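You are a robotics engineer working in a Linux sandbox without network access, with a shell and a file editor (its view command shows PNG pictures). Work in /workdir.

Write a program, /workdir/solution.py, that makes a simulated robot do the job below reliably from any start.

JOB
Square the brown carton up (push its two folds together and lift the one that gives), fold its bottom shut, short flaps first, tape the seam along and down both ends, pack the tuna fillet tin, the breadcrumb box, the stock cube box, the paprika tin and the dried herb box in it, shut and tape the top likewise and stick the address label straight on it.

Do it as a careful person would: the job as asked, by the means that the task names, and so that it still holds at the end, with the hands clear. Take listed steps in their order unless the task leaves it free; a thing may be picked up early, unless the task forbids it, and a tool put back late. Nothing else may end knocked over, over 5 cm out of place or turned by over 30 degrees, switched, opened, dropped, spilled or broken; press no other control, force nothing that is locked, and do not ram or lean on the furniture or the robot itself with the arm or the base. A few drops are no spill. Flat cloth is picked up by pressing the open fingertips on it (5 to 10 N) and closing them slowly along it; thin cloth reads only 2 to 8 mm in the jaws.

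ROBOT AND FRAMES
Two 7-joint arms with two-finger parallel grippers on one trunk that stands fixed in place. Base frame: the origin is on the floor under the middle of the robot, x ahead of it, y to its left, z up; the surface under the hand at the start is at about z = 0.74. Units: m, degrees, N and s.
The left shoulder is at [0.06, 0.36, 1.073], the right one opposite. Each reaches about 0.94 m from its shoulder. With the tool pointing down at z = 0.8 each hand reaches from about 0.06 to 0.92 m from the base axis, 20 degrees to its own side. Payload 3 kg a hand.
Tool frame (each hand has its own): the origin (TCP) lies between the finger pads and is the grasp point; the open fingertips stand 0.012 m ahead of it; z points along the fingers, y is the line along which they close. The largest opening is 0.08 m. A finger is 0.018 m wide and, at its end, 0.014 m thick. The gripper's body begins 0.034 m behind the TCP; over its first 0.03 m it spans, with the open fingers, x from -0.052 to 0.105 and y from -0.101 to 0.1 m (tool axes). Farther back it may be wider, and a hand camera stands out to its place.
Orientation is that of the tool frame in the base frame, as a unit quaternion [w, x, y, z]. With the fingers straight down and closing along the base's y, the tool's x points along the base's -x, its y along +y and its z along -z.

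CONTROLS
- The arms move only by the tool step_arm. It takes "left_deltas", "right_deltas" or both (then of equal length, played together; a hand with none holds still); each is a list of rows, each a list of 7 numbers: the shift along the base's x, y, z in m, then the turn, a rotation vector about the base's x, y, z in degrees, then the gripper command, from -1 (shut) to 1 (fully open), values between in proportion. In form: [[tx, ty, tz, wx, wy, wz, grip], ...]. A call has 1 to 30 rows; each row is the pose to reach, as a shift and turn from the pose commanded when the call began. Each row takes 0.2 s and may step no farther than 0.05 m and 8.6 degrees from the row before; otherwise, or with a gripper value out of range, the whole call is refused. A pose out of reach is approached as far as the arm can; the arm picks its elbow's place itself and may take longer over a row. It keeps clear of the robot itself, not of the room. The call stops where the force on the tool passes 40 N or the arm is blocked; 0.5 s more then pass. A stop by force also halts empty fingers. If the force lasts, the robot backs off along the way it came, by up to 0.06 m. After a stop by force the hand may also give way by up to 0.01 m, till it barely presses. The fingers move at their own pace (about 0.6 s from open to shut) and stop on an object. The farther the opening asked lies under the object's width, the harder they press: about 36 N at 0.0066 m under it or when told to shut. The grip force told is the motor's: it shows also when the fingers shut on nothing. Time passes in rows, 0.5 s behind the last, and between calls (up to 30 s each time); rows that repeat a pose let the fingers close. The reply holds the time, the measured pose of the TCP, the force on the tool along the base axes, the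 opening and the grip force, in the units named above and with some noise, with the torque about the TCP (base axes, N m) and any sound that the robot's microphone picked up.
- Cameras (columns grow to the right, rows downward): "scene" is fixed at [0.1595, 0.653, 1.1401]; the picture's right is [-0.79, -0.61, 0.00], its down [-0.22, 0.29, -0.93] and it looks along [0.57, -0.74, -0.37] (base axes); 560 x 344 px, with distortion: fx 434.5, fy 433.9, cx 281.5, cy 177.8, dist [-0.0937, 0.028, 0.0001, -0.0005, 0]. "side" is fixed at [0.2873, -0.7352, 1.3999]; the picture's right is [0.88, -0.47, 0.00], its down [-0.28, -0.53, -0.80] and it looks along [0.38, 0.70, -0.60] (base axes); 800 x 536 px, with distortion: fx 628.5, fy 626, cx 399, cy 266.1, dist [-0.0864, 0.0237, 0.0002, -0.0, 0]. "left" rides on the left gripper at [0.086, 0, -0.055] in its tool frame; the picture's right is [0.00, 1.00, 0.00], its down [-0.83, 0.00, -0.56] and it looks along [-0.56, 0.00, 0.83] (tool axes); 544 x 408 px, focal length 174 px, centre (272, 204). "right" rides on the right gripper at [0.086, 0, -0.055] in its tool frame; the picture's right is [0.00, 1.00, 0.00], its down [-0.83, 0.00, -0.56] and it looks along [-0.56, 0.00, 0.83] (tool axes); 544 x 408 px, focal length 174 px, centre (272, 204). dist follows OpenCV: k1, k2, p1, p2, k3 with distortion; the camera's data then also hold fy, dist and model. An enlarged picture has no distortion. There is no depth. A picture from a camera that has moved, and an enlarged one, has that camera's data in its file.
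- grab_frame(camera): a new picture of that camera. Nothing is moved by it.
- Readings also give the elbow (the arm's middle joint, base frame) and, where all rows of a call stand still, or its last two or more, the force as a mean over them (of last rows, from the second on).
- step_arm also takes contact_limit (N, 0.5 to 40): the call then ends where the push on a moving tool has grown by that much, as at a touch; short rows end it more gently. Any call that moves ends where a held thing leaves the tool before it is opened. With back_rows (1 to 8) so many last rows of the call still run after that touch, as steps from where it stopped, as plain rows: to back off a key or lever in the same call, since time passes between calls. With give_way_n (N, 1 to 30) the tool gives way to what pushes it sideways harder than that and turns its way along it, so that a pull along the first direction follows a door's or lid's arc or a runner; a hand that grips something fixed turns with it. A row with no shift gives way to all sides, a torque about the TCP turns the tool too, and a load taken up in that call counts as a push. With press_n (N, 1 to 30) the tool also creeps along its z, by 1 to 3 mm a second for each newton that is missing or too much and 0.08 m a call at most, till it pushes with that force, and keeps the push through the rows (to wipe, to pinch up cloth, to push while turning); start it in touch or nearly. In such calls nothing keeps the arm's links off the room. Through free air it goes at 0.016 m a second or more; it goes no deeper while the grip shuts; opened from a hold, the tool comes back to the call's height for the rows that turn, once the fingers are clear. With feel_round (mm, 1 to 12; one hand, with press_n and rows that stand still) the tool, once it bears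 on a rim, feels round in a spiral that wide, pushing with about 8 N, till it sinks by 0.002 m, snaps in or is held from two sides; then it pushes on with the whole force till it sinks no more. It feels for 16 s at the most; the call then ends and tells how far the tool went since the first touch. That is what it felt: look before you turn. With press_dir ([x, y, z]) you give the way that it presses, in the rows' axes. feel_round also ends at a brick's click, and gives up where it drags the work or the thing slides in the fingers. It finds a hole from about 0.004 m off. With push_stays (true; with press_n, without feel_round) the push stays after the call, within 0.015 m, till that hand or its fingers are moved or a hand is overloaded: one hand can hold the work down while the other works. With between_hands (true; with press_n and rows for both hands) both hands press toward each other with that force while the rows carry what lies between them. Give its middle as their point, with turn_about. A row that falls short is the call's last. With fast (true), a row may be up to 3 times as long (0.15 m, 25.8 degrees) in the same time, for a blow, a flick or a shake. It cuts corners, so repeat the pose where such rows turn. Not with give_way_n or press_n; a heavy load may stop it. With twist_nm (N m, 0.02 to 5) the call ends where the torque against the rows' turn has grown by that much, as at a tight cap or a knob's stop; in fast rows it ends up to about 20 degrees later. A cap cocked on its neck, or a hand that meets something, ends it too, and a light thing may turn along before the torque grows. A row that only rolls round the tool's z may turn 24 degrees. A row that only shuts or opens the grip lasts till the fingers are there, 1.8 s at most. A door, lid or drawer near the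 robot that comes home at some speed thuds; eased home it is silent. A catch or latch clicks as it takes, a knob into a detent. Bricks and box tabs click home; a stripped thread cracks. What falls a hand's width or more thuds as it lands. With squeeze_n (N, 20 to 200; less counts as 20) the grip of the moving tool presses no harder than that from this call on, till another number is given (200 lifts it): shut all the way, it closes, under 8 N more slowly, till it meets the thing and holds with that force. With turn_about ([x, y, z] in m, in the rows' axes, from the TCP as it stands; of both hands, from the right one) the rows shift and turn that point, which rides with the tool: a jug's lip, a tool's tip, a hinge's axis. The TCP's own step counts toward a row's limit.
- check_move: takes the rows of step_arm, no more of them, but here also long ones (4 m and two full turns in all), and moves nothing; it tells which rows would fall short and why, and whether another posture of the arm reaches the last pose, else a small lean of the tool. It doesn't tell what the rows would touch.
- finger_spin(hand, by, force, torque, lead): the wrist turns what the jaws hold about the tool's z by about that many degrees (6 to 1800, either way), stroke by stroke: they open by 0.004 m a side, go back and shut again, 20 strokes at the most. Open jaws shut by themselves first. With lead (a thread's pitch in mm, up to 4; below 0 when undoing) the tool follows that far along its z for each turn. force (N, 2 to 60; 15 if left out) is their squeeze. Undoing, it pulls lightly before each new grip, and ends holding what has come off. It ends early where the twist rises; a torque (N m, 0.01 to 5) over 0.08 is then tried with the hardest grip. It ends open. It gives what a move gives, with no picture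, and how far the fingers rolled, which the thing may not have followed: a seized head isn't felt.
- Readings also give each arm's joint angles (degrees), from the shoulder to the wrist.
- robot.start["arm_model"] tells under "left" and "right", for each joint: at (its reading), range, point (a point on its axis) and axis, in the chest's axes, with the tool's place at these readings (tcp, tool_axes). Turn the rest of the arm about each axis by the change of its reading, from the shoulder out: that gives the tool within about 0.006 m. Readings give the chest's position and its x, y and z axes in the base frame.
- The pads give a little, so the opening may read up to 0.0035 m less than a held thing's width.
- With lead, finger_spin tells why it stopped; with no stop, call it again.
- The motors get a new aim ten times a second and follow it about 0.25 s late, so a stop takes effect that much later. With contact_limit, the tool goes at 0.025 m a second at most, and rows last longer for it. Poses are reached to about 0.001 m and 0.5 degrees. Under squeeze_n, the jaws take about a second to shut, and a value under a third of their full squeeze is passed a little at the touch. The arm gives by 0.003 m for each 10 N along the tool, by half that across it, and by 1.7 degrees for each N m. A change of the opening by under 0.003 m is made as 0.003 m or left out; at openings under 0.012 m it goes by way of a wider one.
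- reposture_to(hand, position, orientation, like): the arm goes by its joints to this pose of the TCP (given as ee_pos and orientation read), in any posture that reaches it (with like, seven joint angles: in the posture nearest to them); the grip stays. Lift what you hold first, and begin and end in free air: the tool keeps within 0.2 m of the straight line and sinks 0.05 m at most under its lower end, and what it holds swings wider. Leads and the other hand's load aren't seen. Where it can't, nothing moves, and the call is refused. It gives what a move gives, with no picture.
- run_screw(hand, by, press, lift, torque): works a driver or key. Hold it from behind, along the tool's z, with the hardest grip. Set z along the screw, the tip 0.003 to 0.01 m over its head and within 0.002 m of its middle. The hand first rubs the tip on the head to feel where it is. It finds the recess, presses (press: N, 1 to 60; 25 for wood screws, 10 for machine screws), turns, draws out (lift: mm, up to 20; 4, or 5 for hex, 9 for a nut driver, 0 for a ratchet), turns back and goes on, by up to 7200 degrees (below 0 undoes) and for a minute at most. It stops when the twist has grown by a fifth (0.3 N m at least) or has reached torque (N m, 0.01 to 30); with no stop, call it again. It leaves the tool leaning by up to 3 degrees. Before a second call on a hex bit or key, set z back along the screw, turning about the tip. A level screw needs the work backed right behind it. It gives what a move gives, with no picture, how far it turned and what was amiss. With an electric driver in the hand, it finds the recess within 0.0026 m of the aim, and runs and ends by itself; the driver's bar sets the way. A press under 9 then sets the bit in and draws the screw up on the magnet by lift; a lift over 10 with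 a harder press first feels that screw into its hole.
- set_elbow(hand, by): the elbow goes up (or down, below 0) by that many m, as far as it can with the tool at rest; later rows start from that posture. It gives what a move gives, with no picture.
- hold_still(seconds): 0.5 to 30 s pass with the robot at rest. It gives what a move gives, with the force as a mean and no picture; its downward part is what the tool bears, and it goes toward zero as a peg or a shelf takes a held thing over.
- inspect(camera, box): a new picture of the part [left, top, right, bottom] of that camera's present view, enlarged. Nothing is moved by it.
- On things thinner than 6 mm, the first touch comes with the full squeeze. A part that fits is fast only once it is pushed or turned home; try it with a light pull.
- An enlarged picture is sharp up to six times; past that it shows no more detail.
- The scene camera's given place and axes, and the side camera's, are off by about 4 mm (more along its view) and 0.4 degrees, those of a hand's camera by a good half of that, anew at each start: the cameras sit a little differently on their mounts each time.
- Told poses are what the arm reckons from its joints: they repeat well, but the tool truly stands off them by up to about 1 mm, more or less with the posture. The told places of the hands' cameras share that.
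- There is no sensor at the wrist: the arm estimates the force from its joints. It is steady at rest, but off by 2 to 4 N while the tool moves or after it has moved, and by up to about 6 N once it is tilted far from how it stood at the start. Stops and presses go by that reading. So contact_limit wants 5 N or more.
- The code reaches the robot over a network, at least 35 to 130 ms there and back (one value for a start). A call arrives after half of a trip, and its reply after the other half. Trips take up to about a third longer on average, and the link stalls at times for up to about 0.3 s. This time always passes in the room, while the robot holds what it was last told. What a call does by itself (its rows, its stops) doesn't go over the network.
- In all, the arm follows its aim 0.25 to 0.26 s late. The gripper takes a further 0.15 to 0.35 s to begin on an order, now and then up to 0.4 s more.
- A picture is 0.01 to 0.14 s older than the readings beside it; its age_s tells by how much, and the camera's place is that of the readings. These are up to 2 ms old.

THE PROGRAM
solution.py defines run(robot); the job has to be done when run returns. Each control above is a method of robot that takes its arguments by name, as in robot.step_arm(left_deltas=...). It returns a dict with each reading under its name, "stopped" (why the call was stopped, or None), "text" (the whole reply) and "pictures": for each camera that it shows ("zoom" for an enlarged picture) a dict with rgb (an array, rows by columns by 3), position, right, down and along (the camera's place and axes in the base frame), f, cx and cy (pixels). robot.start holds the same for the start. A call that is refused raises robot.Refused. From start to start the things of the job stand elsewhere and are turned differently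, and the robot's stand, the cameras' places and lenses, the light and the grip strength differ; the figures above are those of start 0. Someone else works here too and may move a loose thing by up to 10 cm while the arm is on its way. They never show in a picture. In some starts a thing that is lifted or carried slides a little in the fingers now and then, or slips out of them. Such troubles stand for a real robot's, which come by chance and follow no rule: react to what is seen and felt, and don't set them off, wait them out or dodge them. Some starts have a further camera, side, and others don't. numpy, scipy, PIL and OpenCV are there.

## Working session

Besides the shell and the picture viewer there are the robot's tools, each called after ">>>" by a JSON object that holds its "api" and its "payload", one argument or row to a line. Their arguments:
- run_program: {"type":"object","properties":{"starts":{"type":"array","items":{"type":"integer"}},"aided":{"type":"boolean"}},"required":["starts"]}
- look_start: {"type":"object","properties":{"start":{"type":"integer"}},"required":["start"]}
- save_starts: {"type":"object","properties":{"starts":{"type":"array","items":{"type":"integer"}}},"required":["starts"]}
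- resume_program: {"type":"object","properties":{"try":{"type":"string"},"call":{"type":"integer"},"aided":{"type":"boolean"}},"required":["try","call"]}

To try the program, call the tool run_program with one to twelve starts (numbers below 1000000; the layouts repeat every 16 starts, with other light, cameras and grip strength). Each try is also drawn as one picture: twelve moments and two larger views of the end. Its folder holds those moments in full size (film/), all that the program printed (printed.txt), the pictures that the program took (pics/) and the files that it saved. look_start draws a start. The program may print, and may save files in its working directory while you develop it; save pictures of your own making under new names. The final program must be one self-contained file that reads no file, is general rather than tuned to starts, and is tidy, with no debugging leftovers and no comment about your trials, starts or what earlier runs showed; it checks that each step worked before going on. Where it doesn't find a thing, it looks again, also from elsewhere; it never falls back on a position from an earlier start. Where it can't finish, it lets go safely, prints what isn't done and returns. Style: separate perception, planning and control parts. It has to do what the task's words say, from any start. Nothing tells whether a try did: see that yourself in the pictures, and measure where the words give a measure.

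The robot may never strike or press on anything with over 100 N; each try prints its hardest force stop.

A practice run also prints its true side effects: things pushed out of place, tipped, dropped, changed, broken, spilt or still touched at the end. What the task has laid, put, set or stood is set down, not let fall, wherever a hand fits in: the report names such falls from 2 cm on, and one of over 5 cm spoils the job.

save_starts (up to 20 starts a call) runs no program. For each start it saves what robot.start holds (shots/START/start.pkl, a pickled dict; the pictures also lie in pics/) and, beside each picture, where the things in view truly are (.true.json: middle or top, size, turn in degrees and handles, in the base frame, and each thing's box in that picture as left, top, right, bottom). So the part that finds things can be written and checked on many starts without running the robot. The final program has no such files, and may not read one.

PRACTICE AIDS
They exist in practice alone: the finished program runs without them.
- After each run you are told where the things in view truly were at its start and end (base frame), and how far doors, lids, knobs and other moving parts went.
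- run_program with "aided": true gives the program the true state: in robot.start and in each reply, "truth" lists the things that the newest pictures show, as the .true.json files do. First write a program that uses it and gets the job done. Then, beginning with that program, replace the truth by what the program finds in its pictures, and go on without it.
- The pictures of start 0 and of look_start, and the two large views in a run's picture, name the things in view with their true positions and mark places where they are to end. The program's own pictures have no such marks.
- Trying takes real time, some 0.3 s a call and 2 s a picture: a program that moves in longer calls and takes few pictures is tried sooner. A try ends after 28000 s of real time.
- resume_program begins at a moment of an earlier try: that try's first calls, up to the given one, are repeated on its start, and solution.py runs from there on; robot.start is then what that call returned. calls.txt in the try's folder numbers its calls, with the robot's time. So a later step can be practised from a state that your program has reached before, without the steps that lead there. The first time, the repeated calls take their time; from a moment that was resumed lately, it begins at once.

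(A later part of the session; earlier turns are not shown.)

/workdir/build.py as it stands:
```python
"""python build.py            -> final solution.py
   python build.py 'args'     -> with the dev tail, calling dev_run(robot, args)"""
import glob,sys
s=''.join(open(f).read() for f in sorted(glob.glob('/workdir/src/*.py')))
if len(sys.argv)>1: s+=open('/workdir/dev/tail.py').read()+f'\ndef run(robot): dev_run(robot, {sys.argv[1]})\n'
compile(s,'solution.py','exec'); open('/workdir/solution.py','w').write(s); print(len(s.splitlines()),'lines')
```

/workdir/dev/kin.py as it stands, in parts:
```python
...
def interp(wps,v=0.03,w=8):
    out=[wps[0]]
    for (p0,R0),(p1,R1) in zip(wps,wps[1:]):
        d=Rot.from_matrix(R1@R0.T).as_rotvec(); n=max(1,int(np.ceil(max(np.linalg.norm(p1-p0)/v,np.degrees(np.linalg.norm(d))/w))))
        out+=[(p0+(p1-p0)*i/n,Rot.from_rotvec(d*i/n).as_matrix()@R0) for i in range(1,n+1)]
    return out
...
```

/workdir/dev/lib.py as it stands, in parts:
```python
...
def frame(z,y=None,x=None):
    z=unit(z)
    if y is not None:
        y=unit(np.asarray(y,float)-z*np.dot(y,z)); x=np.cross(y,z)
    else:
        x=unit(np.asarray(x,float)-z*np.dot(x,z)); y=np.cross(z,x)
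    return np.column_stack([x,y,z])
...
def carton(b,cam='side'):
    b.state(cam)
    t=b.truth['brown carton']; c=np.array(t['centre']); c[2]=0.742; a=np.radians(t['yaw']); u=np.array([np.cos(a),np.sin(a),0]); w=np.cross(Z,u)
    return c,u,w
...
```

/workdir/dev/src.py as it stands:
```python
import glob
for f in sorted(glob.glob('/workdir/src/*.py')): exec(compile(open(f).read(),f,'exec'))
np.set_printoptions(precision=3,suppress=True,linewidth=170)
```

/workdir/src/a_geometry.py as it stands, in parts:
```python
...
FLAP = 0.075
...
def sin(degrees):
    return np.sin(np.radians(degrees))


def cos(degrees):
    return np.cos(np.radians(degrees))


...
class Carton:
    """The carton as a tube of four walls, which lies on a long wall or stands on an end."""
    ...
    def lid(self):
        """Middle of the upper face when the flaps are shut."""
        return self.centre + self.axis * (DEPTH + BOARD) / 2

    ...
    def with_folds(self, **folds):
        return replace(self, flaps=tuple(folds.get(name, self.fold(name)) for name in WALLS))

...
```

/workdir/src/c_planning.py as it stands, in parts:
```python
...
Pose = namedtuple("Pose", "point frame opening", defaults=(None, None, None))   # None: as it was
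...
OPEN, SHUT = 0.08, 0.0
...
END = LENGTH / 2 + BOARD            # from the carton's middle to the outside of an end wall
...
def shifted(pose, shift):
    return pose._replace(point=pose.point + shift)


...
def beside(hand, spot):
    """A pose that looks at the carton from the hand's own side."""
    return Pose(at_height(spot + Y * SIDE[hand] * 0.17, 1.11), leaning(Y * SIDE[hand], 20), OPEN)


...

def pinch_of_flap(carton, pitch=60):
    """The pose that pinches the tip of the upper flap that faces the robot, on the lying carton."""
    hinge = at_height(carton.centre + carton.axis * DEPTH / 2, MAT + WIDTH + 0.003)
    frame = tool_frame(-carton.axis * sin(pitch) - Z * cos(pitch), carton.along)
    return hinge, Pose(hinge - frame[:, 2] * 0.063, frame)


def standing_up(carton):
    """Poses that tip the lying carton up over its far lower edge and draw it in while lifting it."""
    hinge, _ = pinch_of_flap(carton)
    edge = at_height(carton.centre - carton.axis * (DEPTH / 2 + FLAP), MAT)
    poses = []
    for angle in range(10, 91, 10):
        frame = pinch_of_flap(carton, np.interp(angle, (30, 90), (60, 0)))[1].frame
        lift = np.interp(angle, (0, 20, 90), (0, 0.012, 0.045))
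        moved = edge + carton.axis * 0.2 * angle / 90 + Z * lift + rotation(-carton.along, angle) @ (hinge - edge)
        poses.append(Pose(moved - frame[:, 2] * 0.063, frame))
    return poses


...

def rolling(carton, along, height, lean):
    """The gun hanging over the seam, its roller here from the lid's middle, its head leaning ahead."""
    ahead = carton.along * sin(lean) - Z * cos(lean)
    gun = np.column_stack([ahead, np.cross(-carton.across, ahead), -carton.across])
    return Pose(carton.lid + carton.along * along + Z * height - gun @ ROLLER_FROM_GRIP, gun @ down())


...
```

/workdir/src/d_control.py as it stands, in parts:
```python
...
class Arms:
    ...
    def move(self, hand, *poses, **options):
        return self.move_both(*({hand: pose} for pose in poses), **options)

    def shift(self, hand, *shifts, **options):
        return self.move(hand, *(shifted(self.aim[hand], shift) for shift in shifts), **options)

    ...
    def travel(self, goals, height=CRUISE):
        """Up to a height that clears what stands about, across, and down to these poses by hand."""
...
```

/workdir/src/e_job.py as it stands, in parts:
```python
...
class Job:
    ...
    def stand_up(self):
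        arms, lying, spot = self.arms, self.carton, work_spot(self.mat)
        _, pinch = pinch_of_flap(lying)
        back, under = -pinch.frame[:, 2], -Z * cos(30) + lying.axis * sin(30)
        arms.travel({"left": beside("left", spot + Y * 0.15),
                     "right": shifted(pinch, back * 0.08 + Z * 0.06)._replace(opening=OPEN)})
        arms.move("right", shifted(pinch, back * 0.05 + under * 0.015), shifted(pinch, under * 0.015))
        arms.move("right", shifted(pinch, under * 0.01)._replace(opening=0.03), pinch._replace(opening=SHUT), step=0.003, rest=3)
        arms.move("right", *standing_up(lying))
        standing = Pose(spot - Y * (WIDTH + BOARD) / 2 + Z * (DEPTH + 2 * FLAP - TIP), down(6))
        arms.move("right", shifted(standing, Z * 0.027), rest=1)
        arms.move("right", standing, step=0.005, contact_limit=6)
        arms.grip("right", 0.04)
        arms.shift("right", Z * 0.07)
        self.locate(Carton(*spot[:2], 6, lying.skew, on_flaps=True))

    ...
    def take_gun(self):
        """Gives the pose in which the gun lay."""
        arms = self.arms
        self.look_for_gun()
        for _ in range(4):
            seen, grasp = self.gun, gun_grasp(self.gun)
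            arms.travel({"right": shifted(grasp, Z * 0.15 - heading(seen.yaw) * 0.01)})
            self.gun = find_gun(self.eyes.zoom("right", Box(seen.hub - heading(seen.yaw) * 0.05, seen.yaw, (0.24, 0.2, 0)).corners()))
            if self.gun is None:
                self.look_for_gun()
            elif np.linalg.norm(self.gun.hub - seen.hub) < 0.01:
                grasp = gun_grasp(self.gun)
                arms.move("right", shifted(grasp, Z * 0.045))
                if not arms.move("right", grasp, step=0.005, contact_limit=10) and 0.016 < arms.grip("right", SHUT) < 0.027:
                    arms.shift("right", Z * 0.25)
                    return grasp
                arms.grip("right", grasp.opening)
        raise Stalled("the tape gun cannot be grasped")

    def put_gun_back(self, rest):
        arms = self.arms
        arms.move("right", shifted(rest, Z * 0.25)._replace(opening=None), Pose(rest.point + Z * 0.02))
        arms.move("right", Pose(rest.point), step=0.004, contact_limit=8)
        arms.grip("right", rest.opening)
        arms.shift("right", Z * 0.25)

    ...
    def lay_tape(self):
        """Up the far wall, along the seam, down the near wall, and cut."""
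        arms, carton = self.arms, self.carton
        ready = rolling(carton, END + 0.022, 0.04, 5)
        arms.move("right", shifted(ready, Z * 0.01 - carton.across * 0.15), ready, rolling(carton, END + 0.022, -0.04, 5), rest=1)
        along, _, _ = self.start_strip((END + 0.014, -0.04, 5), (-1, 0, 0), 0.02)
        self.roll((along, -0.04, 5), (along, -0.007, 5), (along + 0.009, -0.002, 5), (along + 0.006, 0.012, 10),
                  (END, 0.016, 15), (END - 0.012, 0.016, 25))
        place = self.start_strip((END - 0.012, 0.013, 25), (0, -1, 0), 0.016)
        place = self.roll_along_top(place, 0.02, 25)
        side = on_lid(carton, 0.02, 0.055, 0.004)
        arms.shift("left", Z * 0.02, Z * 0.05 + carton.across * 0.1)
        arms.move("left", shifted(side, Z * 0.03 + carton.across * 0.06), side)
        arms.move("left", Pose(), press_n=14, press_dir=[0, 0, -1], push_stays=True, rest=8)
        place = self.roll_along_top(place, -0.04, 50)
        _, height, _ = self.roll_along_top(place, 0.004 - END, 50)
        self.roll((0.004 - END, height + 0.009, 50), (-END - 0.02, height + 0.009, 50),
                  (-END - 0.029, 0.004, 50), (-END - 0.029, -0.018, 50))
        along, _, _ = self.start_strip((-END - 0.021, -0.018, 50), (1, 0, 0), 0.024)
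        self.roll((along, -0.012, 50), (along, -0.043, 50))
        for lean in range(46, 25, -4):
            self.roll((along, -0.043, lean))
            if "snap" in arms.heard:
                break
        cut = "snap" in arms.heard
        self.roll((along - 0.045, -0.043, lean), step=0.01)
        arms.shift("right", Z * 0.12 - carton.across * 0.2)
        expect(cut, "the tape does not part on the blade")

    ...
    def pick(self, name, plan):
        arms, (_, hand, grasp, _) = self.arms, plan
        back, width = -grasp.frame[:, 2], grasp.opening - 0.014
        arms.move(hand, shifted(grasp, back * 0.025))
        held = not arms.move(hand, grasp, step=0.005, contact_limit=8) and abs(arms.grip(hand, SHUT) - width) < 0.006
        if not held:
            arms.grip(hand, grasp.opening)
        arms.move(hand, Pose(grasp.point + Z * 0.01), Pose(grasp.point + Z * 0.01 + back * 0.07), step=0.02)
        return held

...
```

>>> {"api": "run_program", "payload": {
  "starts": [14],
  "aided": true
}}

```text
start 14: the program ran to its end; ended at 205 s after 96 calls; force stops 0; side effects: rk carton back bottom is still touched; rk carton front bottom is still touched; rk gun is still touched; picture: runs/063_start14/film.png
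truly, at the start (base frame, m): brown carton middle [0.692, -0.336, 0.744], turned -90.0 degrees; tuna fillet tin middle [0.591, 0.018, 0.753], turned -126.0 degrees; brown carton inside top [0.652, -0.336, 0.82], turned -90.0 degrees; breadcrumb box middle [0.708, 0.046, 0.756], turned -103.0 degrees; stock cube box middle [0.546, -0.128, 0.752], turned -86.0 degrees; paprika tin middle [0.61, -0.102, 0.755], turned 83.0 degrees; dried herb box middle [0.75, -0.07, 0.753], turned -74.0 degrees; address label middle [0.838, -0.078, 0.815], turned -103.0 degrees; brown carton back bottom flap middle [0.609, -0.486, 0.753], turned to 0.0 degrees (shut 90.0, open 0.0); brown carton right bottom flap middle [0.613, -0.521, 0.746], turned to -0.0 degrees (shut 90.0, open 0.0); brown carton front bottom flap middle [0.608, -0.336, 0.744], turned to 0.0 degrees (shut 90.0, open 0.0); brown carton left bottom flap middle [0.612, -0.301, 0.75], turned to 0.0 degrees (shut 90.0, open 0.0); brown carton back wall middle [0.692, -0.486, 0.753], turned to 178.0 degrees (shut 90.0, open 0.0); brown carton right wall middle [0.693, -0.521, 0.746], turned to 2.0 degrees (shut 90.0, open 0.0); brown carton left wall middle [0.692, -0.301, 0.75], turned to 2.0 degrees (shut 90.0, open 0.0); stepped side middle [0.735, 0.41, 0.835], turned 0.0 degrees
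truly, at the end (base frame, m): brown carton middle [0.633, -0.262, 0.863], turned -178.0 degrees; tuna fillet tin middle [0.591, 0.018, 0.753], turned -126.0 degrees; brown carton inside top [0.635, -0.338, 0.903], turned -178.0 degrees; breadcrumb box middle [0.708, 0.046, 0.756], turned -103.0 degrees; stock cube box middle [0.546, -0.128, 0.752], turned -86.0 degrees; paprika tin middle [0.61, -0.102, 0.755], turned 83.0 degrees; dried herb box middle [0.75, -0.07, 0.753], turned -74.0 degrees; address label middle [0.838, -0.078, 0.815], turned -103.0 degrees; brown carton right bottom flap middle [0.56, -0.341, 0.905], turned to 89.8 degrees (shut 90.0, open 0.0); red tape gun middle [0.76, -0.644, 1.063], turned -27.0 degrees; brown carton right wall middle [0.522, -0.342, 0.863], turned to 88.9 degrees (shut 90.0, open 0.0); brown carton front bottom flap middle [0.634, -0.3, 0.909], turned to 90.1 degrees (shut 90.0, open 0.0); brown carton back bottom flap middle [0.634, -0.377, 0.909], turned to 90.1 degrees (shut 90.0, open 0.0); brown carton back wall middle [0.635, -0.415, 0.863], turned to 91.1 degrees (shut 90.0, open 0.0); brown carton right top flap middle [0.522, -0.342, 0.783], turned to 0.1 degrees (shut 90.0, open 0.0); brown carton left bottom flap middle [0.708, -0.336, 0.905], turned to 89.8 degrees (shut 90.0, open 0.0)
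truly, parts that move: brown carton back bottom flap turns from 90 (shut) to 0 (open) degrees: 0 at the start, -87.3 to 90.3 on the way, 90.1 at the end; brown carton right bottom flap turns from 90 (shut) to 0 (open) degrees: -0 at the start, -0 to 121.2 on the way, 89.8 at the end; brown carton front bottom flap turns from 90 (shut) to 0 (open) degrees: 0 at the start, -88.6 to 90.3 on the way, 90.1 at the end; brown carton left bottom flap turns from 90 (shut) to 0 (open) degrees: 0 at the start, 0 to 119.4 on the way, 89.8 at the end; brown carton back wall turns from 90 (shut) to 0 (open) degrees: 178 at the start, 45 to 178 on the way, 91.1 at the end; brown carton right wall turns from 90 (shut) to 0 (open) degrees: 2 at the start, 2 to 135 on the way, 88.9 at the end; brown carton left wall turns from 90 (shut) to 0 (open) degrees: 2 at the start, 2 to 89.3 on the way, 89 at the end; brown carton back top flap turns from 90 (shut) to 0 (open) degrees: 0 at the start, 0 to 5.4 on the way, 5.4 at the end
 4] o0 q-32,34,40,109,-29,48,-65 
  [70] fold_short_flaps R p[ 0.687 -0.309  0.966] F[1 0 1] o0 q-36,28,46,107,-24,56,-69 
  [71] fold_short_flaps R p[ 0.687 -0.31   1.056] F[1 0 0] o0 q-38,21,49,101,-17,66,-73 
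  [72] locate L p[ 0.631 -0.162  1.11 ] F[1 0 2] o80 q10,43,48,67,-18,66,-41 R p[ 0.631 -0.502  1.11 ] F[1 0 0] o80 q-65,14,50,101,9,76,-108 
   LOCATE [74] seen (0.6339,-0.3349) yaw 1.0 skew 86.9 flaps [ 60 -43  61 -41] | true (0.6335,-0.3340) yaw 1.0 skew 86.9 flaps [ 62 -44  62 -43]
== 4 shut and tape the bottom [74] t=152.6 real 196
  [75] shut_long_flaps R p[ 0.632 -0.374  0.965] F[1 0 0] o80 q-49,17,50,120,-18,50,-80 
  [76] shut_long_flaps R p[ 0.632 -0.374  0.92 ] F[0 1 3] o80 q-46,22,46,121,-23,46,-76 
  [77] fold_long_flap L p[ 0.635 -0.186  0.934] F[ 2  0 -1] o60 q-1,59,53,88,-10,23,-56 
  [78] fold_long_flap L p[ 0.638 -0.302  0.929] F[0 4 7] o60 q22,71,47,56,-12,33,-52 
  [79] shut_long_flaps R p[ 0.635 -0.524  1.04 ] F[2 1 1] o80 q-60,14,47,110,-12,61,-98 
  [80] fold_long_flap R p[ 0.681 -0.48   0.935] F[ 1 -1 -1] o60 q-61,45,49,96,10,67,-113 
  [81] fold_long_flap R p[ 0.68  -0.366  0.928] F[-1 -3  5] o60 q-56,42,52,106,14,56,-110 
  [82] shut_long_flaps R p[ 0.68  -0.365  0.925] F[-2 -4 11] o60 q-56,42,52,106,14,55,-110 
  [83] shut_long_flaps L p[ 0.562 -0.334  0.929] F[4 1 2] o60 q64,54,-14,77,-5,6,21 
  [84] shut_long_flaps L p[ 0.562 -0.334  0.925] F[2 1 9] o60 q64,54,-14,77,-5,6,21 
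  [85] shut_long_flaps R p[ 0.681 -0.444  1.   ] F[1 1 0] o60 q-62,38,53,98,14,70,-110 
  [86] locate R p[ 0.633 -0.504  1.11 ] F[ 0  0 -1] o80 q-67,15,53,100,7,76,-107 
   LOCATE [87] seen (0.6344,-0.3394) yaw 1.9 skew 88.8 flaps [86 89 90 85] | true (0.6340,-0.3380) yaw 2.0 skew 88.9 flaps [90 90 90 90]
  [88] search R p[ 0.66  -0.708  1.05 ] F[0 0 1] o80 q-51,30,27,83,-14,71,-22 
  [90] take_gun R p[ 0.657 -0.752  0.916] F[0 0 1] o50 q-52,41,24,84,-18,58,-24 
  [92] take_gun R p[ 0.667 -0.753  0.812] F[0 0 1] o50 q-50,53,22,81,-22,51,-22 
  [93] take_gun R p[ 0.667 -0.752  0.766] F[1 0 1] o50 q-48,58,20,79,-23,48,-21 
  [94] take_gun R p[ 0.667 -0.752  0.767] F[2 0 3] o22 q-48,57,20,79,-23,48,-21 
  [95] take_gun R p[ 0.667 -0.752  1.015] F[ 0  0 -6] o22 q-51,38,25,76,-16,71,-25 
  [96] lay_tape R p[ 0.719 -0.637  1.068] F[ 2  0 -5] o22 q-40,63,29,26,9,112,15 right hand out of reach, approached as far as the arm can: row 11 (row 11: the arm is stretched; short by 0.013 m and 5.0 degrees) 
STALLED shut and tape the bottom a pose was out of reach
```

```bash
cd /workdir; cat > dev/pr.sh <<'EOF'
#!/bin/bash
# pr.sh run from to  : compact log lines
awk -v a=$2 -v b=$3 '{ if (match($0,/\[[0-9]+\]/)) n=substr($0,RSTART+1,RLENGTH-2)+0; if (n>=a && n<=b) print }' /workdir/runs/$1*/printed.txt | sed -E 's/ +/ /g; s/\[ /[/g; s/0\././g' | cut -c1-${4:-200}
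EOF
chmod +x dev/pr.sh; dev/pr.sh 063 30 69
```

```text
 [30] square_up L p[.616 -.115 1.11 ] F[2 -1 0] o80 q-2,36,53,82,-15,61,-42 
 [31] square_up R p[.617 -.416 .862] F[2 -4 11] o40 q-2,22,-8,122,34,44,56 
 [32] square_up R p[.612 -.54 .906] F[-1 -3 9] o40 q-10,22,-14,114,29,56,50 
 [33] square_up R p[.611 -.568 1.051] F[1 1 0] o40 q-11,13,-17,104,23,74,56 
 [34] locate L p[.615 -.218 1.111] F[0 1 0] o80 q20,50,45,54,-21,71,-37 R p[.616 -.577 1.101] F[0 0 0] o80 q-22,13,-6,97,19,80,-93 
 [35] locate L p[.615 -.237 1.11 ] F[1 1 0] o80 q26,55,44,43,-22,75,-37 R p[.616 -.578 1.111] F[2 0 1] o80 q-24,12,-3,96,19,81,-122 
 LOCATE [37] seen (.6166,-.4138) yaw -91.9 skew 76.2 flaps [5 1 1 -8] | true (.6164,-.4135) yaw -92.0 skew 76.5 flaps [0 0 0 0]
== 2 stand the carton on end [37] t=79.4 real 80
 [38] stand_up L p[.638 .005 1.11 ] F[1 -1 0] o80 q-20,27,58,95,-6,59,-55 R p[.448 -.408 1.027] F[1 -5 2] o80 q-49,-54,58,170,134,32,-191 
 [39] stand_up R p[.51 -.41 .913] F[1 -4 1] o80 q-81,-64,98,161,160,50,-191 
 [40] stand_up R p[.517 -.41 .927] F[1 -5 1] o5 q-81,-64,95,160,158,50,-190 
 [41] stand_up R p[.691 -.415 1.016] F[1 0 1] o3 q-122,-56,95,100,57,79,-126 
 [42] stand_up R p[.639 -.392 .999] F[1 0 0] o3 q-111,-66,86,112,66,84,-49 
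 [43] stand_up R p[.639 -.392 .986] F[1 0 0] o3 q-112,-67,87,112,67,84,-50 stopped in row 5 (right hand): the force on the tool changed by as much as was asked; the 
 [44] stand_up R p[.639 -.392 .986] F[1 0 0] o40 q-112,-67,87,112,67,84,-50 
 [45] stand_up R p[.639 -.392 1.056] F[2 0 1] o40 q-111,-63,81,108,62,89,-48 
 [46] locate L p[.639 -.144 1.11 ] F[2 1 1] o80 q7,42,48,69,-18,66,-42 R p[.638 -.484 1.11 ] F[1 1 1] o80 q-132,-39,94,97,53,95,-134 
 LOCATE [48] seen (.6340,-.3189) yaw 6.0 skew 75.3 flaps [1 -1 1 0] | true (.6335,-.3180) yaw 6.0 skew 75.2 flaps [0 0 0 0]
== 3 fold the bottom's short flaps [48] t=102.6 real 118
 [49] locate L p[.634 -.147 1.11 ] F[2 -2 1] o80 q7,42,49,70,-17,65,-41 R p[.633 -.488 1.11 ] F[2 1 0] o80 q-132,-38,94,98,53,95,-134 
 LOCATE [51] seen (.6338,-.3190) yaw 6.1 skew 75.2 flaps [1 0 1 0] | true (.6335,-.3180) yaw 6.0 skew 75.2 flaps [0 0 0 0]
 [52] spread_long_flaps L p[.646 -.258 .981] F[0 -1 1] o50 q22,62,42,55,-21,50,-35 R p[.62 -.376 .98 ] F[2 1 -1] o50 q-117,-43,98,115,61,82,-139 
 [53] spread_long_flaps L p[.638 -.181 .927] F[1 -4 4] o50 q8,54,45,82,-22,36,-36 R p[.629 -.455 .928] F[0 4 4] o50 q-132,-48,106,111,64,81,-147 
 [54] spread_long_flaps L p[.644 -.227 .974] F[0 -1 0] o50 q16,57,44,67,-21,45,-35 R p[.624 -.407 .974] F[1 1 0] o50 q-122,-44,100,113,61,82,-141 
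 [55] spread_long_flaps L p[.643 -.206 1.055] F[2 -1 0] o50 q12,50,46,68,-18,51,-35 R p[.624 -.426 1.054] F[2 1 -1] o50 q-122,-40,93,108,55,89,-138 
 [56] locate L p[.633 -.148 1.11 ] F[2 -1 0] o80 q7,42,48,70,-17,65,-42 R p[.633 -.488 1.109] F[1 0 0] o80 q-132,-39,93,98,53,96,-134 
 LOCATE [58] seen (.6330,-.3200) yaw 5.8 skew 77.7 flaps [1 -42 1 -42] | true (.6325,-.3195) yaw 6.0 skew 77.7 flaps [0 -44 0 -43]
 [59] fold_short_flaps R p[.522 -.311 .997] F[2 0 1] o0 q-81,-60,77,135,60,77,-126 
 [60] fold_short_flaps R p[.599 -.319 .919] F[1 2 5] o0 q-50,19,54,128,-24,43,-69 
 [61] fold_short_flaps R p[.582 -.317 .887] F[2 -1 4] o0 q-48,21,51,131,-27,39,-66 
 [62] fold_short_flaps R p[.579 -.317 .965] F[1 0 0] o0 q-56,7,62,131,-10,46,-78 
 [63] fold_short_flaps R p[.58 -.317 1.056] F[1 -1 1] o0 q-60,-8,63,125,8,59,-91 
 [64] locate L p[.633 -.149 1.11 ] F[1 -1 1] o80 q7,42,48,70,-17,65,-42 R p[.633 -.49 1.11 ] F[2 0 1] o80 q-67,14,53,102,8,75,-106 
 LOCATE [66] seen (.6312,-.3317) yaw .7 skew 86.8 flaps [1 -45 60 -40] | true (.6305,-.3320) yaw .0 skew 87.3 flaps [0 -44 62 -43]
 [67] fold_short_flaps R p[.745 -.312 .997] F[1 -1 1] o0 q-29,35,42,89,-25,65,-70 
 [68] fold_short_flaps R p[.668 -.309 .919] F[1 1 3] o0 q-35,28,43,112,-26,49,-67 
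 [69] fold_short_flaps R p[.683 -.309 .888] F[1 0 4] o0 q-32,34,40,109,-29,48,-65 
```

```bash
cd /workdir; python - <<'EOF'
p='src/c_planning.py'; s=open(p).read()
s=s.replace("def pinch_of_flap(carton, pitch=60):","def pinch_of_flap(carton, pitch=42):")
s=s.replace("np.interp(angle, (30, 90), (60, 0))","np.interp(angle, (48, 90), (42, 0))")
s=s.replace('''def rolling(''','''def gun_swing(carton):
    """Where the gun has room to swing between lying level and hanging."""
    return np.array([0.6, carton.y - 0.17, carton.lid[2] + 0.21])


def rolling(''')
open(p,'w').write(s)
p='src/e_job.py'; s=open(p).read()
s=s.replace('''        back, under = -pinch.frame[:, 2], -Z * cos(30) + lying.axis * sin(30)
        arms.travel({"left": beside("left", spot + Y * 0.15),
                     "right": shifted(pinch, back * 0.08 + Z * 0.06)._replace(opening=OPEN)})
        arms.move("right", shifted(pinch, back * 0.05 + under * 0.015), shifted(pinch, under * 0.015))
        arms.move("right", shifted(pinch, under * 0.01)._replace(opening=0.03), pinch._replace(opening=SHUT), step=0.003, rest=3)
''','''        back, under = -pinch.frame[:, 2], np.cross(pinch.frame[:, 2], lying.along)
        arms.travel({"left": beside("left", spot + Y * 0.15),
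                     "right": shifted(pinch, back * 0.015 + under * 0.045)._replace(opening=OPEN)})
        arms.move("right", shifted(pinch, under * 0.035), shifted(pinch, under * 0.015), step=0.01)
        arms.move("right", shifted(pinch, under * 0.01)._replace(opening=0.03), pinch._replace(opening=SHUT), step=0.003, rest=3)
''')
s=s.replace("standing, step=0.005, contact_limit=6","standing, step=0.004, contact_limit=12")
s=s.replace("lying.skew, on_flaps=True))","lying.skew, on_flaps=True).with_folds(right=-20))")
s=s.replace('''        ready = rolling(carton, END + 0.022, 0.04, 5)
        arms.move("right", shifted(ready, Z * 0.01 - carton.across * 0.15), ready, rolling(carton, END + 0.022, -0.04, 5), rest=1)
''','''        ready = rolling(carton, END + 0.022, 0.03, 5)
        arms.move("right", Pose(gun_swing(carton)), Pose(frame=ready.frame), shifted(ready, -carton.across * 0.03),
                  rolling(carton, END + 0.022, -0.04, 5), rest=1)
''')
s=s.replace('''        arms.shift("right", Z * 0.12 - carton.across * 0.2)
''','''        arms.shift("right", Z * 0.12 - carton.across * 0.17)
''')
s=s.replace('''        arms.move("right", shifted(rest, Z * 0.25)._replace(opening=None), Pose(rest.point + Z * 0.02))
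        arms.move("right", Pose(rest.point), step=0.004, contact_limit=8)''','''        arms.move("right", Pose(gun_swing(self.carton), rest.frame), Pose(rest.point + Z * 0.2), Pose(rest.point + Z * 0.02))
        arms.move("right", Pose(rest.point), step=0.004, contact_limit=12)''')
s=s.replace("step=0.005, contact_limit=8","step=0.004, contact_limit=10").replace("step=0.005, contact_limit=10","step=0.004, contact_limit=10")
open(p,'w').write(s)
EOF
cd dev; python - <<'EOF'
from src import *
l=Carton(0.617,-0.41,-90,76,lying=True); h,p=pinch_of_flap(l); back,under=-p.frame[:,2],np.cross(p.frame[:,2],l.along)
print(h,p.point,back,under); tip=h+l.axis*FLAP
for sh in (back*0.015+under*0.045,under*0.035,under*0.015,0*X):
    print('flap tip in tool',(tip-p.point-sh)@p.frame,'hinge',(h-p.point-sh)@p.frame)
EOF
```

```text
[ 0.572 -0.41   0.895] [ 0.529 -0.41   0.942] [-0.669 -0.     0.743] [-0.743 -0.    -0.669]
flap tip in tool [-0.     0.011  0.028] hinge [ 0.    -0.045  0.078]
flap tip in tool [-0.     0.021  0.013] hinge [ 0.    -0.035  0.063]
flap tip in tool [-0.     0.041  0.013] hinge [ 0.    -0.015  0.063]
flap tip in tool [-0.     0.056  0.013] hinge [0.    0.    0.063]
```

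```bash
cd /workdir; python - <<'EOF'
p='src/e_job.py'; s=open(p).read()
s=s.replace('''shifted(pinch, back * 0.015 + under * 0.045)._replace(opening=OPEN)})
        arms.move("right", shifted(pinch, under * 0.035), shifted(pinch, under * 0.015), step=0.01)
        arms.move("right", shifted(pinch, under * 0.01)._replace(opening=0.03), pinch._replace(opening=SHUT), step=0.003, rest=3)
''','''shifted(pinch, under * 0.04 + back * 0.03)._replace(opening=OPEN)})
        arms.move("right", shifted(pinch, under * 0.035 - back * 0.012), shifted(pinch, under * 0.01 - back * 0.012), step=0.01)
        arms.move("right", shifted(pinch, under * 0.005 - back * 0.005)._replace(opening=0.03),
                  pinch._replace(opening=SHUT), step=0.002, rest=3)
''')
open(p,'w').write(s)
EOF
python build.py 'first=2,oracle=True,setup=resumed("/workdir/runs/063_start14/state2.pkl")'
```

```text
1661 lines
```

>>> {"api": "resume_program", "payload": {
  "try": "063_start14",
  "call": 37,
  "aided": true
}}

```text
start 14: the program crashed; ended at 109 s after 14 calls; force stops 0; side effects: none; picture: runs/064_start14/film.png
truly, at the start (base frame, m): brown carton middle [0.692, -0.336, 0.744], turned -90.0 degrees; tuna fillet tin middle [0.591, 0.018, 0.753], turned -126.0 degrees; brown carton inside top [0.652, -0.336, 0.82], turned -90.0 degrees; breadcrumb box middle [0.708, 0.046, 0.756], turned -103.0 degrees; stock cube box middle [0.546, -0.128, 0.752], turned -86.0 degrees; paprika tin middle [0.61, -0.102, 0.755], turned 83.0 degrees; dried herb box middle [0.75, -0.07, 0.753], turned -74.0 degrees; address label middle [0.838, -0.078, 0.815], turned -103.0 degrees; brown carton back bottom flap middle [0.609, -0.486, 0.753], turned to 0.0 degrees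 (shut 90.0, open 0.0); brown carton right bottom flap middle [0.613, -0.521, 0.746], turned to -0.0 degrees (shut 90.0, open 0.0); brown carton front bottom flap middle [0.608, -0.336, 0.744], turned to 0.0 degrees (shut 90.0, open 0.0); brown carton left bottom flap middle [0.612, -0.301, 0.75], turned to 0.0 degrees (shut 90.0, open 0.0); brown carton back wall middle [0.692, -0.486, 0.753], turned to 178.0 degrees (shut 90.0, open 0.0); brown carton right wall middle [0.693, -0.521, 0.746], turned to 2.0 degrees (shut 90.0, open 0.0); brown carton left wall middle [0.692, -0.301, 0.75], turned to 2.0 degrees (shut 90.0, open 0.0); stepped side middle [0.735, 0.41, 0.835], turned 0.0 degrees
truly, at the end (base frame, m): tuna fillet tin middle [0.591, 0.018, 0.753], turned -126.0 degrees; brown carton inside top [0.621, -0.396, 0.82], turned -90.0 degrees; breadcrumb box middle [0.708, 0.046, 0.756], turned -103.0 degrees; stock cube box middle [0.546, -0.128, 0.752], turned -86.0 degrees; paprika tin middle [0.61, -0.102, 0.755], turned 83.0 degrees; dried herb box middle [0.75, -0.07, 0.753], turned -74.0 degrees; address label middle [0.838, -0.078, 0.815], turned -103.0 degrees; brown carton back wall middle [0.661, -0.435, 0.892], turned to 105.5 degrees (shut 90.0, open 0.0); brown carton back bottom flap middle [0.577, -0.436, 0.892], turned to -0.1 degrees (shut 90.0, open 0.0); brown carton back top flap middle [0.744, -0.434, 0.892], turned to 0.0 degrees (shut 90.0, open 0.0); brown carton right wall middle [0.661, -0.527, 0.818], turned to 74.5 degrees (shut 90.0, open 0.0); brown carton right bottom flap middle [0.581, -0.528, 0.817], turned to -0.0 degrees (shut 90.0, open 0.0); brown carton right top flap middle [0.741, -0.526, 0.817], turned to -0.0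 degrees (shut 90.0, open 0.0); brown carton left wall middle [0.659, -0.303, 0.818], turned to 74.5 degrees (shut 90.0, open 0.0); brown carton left bottom flap middle [0.58, -0.304, 0.818], turned to 0.0 degrees (shut 90.0, open 0.0); brown carton left top flap middle [0.739, -0.303, 0.818], turned to 0.0 degrees (shut 90.0, open 0.0)
truly, parts that move: brown carton back bottom flap turns from 90 (shut) to 0 (open) degrees: 0 at the start, -0.1 to 0 on the way, -0.1 at the end; brown carton right bottom flap turns from 90 (shut) to 0 (open) degrees: -0 at the start, -0 to -0 on the way, -0 at the end; brown carton front bottom flap turns from 90 (shut) to 0 (open) degrees: 0 at the start, 0 to 0.2 on the way, 0.2 at the end; brown carton left bottom flap turns from 90 (shut) to 0 (open) degrees: 0 at the start, 0 to 0 on the way, 0 at the end; brown carton back wall turns from 90 (shut) to 0 (open) degrees: 178 at the start, 45 to 178 on the way, 105.5 at the end; brown carton right wall turns from 90 (shut) to 0 (open) degrees: 2 at the start, 2 to 135 on the way, 74.5 at the end; brown carton left wall turns from 90 (shut) to 0 (open) degrees: 2 at the start, 2 to 89.3 on the way, 74.5 at the end; brown carton back top flap turns from 90 (shut) to 0 (open) degrees: 0 at the start, 0 to 0 on the way, 0 at the end
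  [9] locate L p[ 0.639 -0.145  1.111] F[2 0 0] o80 q7,43,48,68,-17,67,-42 R p[ 0.638 -0.484  1.11 ] F[1 0 0] o80 q30,15,-54,100,31,82,-122 
   LOCATE [13] seen (0.6386,-0.3162) yaw 5.7 skew 76.4 flaps [  1  -4  -8 -22] | true (0.6600,-0.4150) yaw -90.0 skew 74.5 flaps [0 0 0 0]
== 3 fold the bottom's short flaps [13] t=106.5 real 36
  [14] locate L p[ 0.651 -0.208  1.11 ] F[ 3 -1  1] o80 q31,63,41,23,-22,84,-44 R p[ 0.653 -0.552  1.11 ] F[0 1 1] o80 q18,24,-52,89,36,88,-128 left hand out of reach, approached as far as the arm can: row 2 (row 2: the arm is stretched; short by 0.005 m and 0.0 degrees) 
   locate stalled a pose was out of reach
   LOCATE [14] seen None | true None
solution.py:59: RuntimeWarning: invalid value encountered in divide
  return np.asarray(vector, float) / np.linalg.norm(vector)
Traceback (most recent call last):
  File "solution.py", line 1661, in run
    def run(robot): dev_run(robot, first=2,oracle=True,setup=resumed("/workdir/runs/063_start14/state2.pkl"))
                    ~~~~~~~^^^^^^^^^^^^^^^^^^^^^^^^^^^^^^^^^^^^^^^^^^^^^^^^^^^^^^^^^^^^^^^^^^^^^^^^^^^^^^^^^^
  File "solution.py", line 1639, in dev_run
    if not attempt(job, title, step): break
           ~~~~~~~^^^^^^^^^^^^^^^^^^
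  File "solution.py", line 1657, in attempt
    try: step(); return True
         ~~~~^^
  File "solution.py", line 1294, in fold_short_flaps
    self.spread_long_flaps(80)
    ~~~~~~~~~~~~~~~~~~~~~~^^^^
  File "solution.py", line 1279, in spread_long_flaps
    self.arms.move_both({hand: shifted(pose, Z * 0.055) for hand, pose in inside.items()}, inside)
    ~~~~~~~~~~~~~~~~~~~^^^^^^^^^^^^^^^^^^^^^^^^^^^^^^^^^^^^^^^^^^^^^^^^^^^^^^^^^^^^^^^^^^^^^^^^^^^
  File "solution.py", line 1026, in move_both
    rows = self.rows(stages, step, turn)
  File "solution.py", line 1047, in rows
    count = int(max(max(np.linalg.norm(change[:3]) / step, (np.linalg.norm(change[3:6]) + abs(change[6])) / turn)
            ~~~^^^^^^^^^^^^^^^^^^^^^^^^^^^^^^^^^^^^^^^^^^^^^^^^^^^^^^^^^^^^^^^^^^^^^^^^^^^^^^^^^^^^^^^^^^^^^^^^^^
ValueError: cannot convert float NaN to integer
```

```bash
cd /workdir; wc -l src/*.py dev/tail.py; cat build.py
```

```text
  206 src/a_geometry.py
  379 src/b_perception.py
  395 src/c_planning.py
  143 src/d_control.py
  426 src/e_job.py
  110 dev/tail.py
 1659 total
"""python build.py            -> final solution.py
   python build.py 'args'     -> with the dev tail, calling dev_run(robot, args)"""
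import glob,sys
s=''.join(open(f).read() for f in sorted(glob.glob('/workdir/src/*.py')))
if len(sys.argv)>1: s+=open('/workdir/dev/tail.py').read()+f'\ndef run(robot): dev_run(robot, {sys.argv[1]})\n'
compile(s,'solution.py','exec'); open('/workdir/solution.py','w').write(s); print(len(s.splitlines()),'lines')
```

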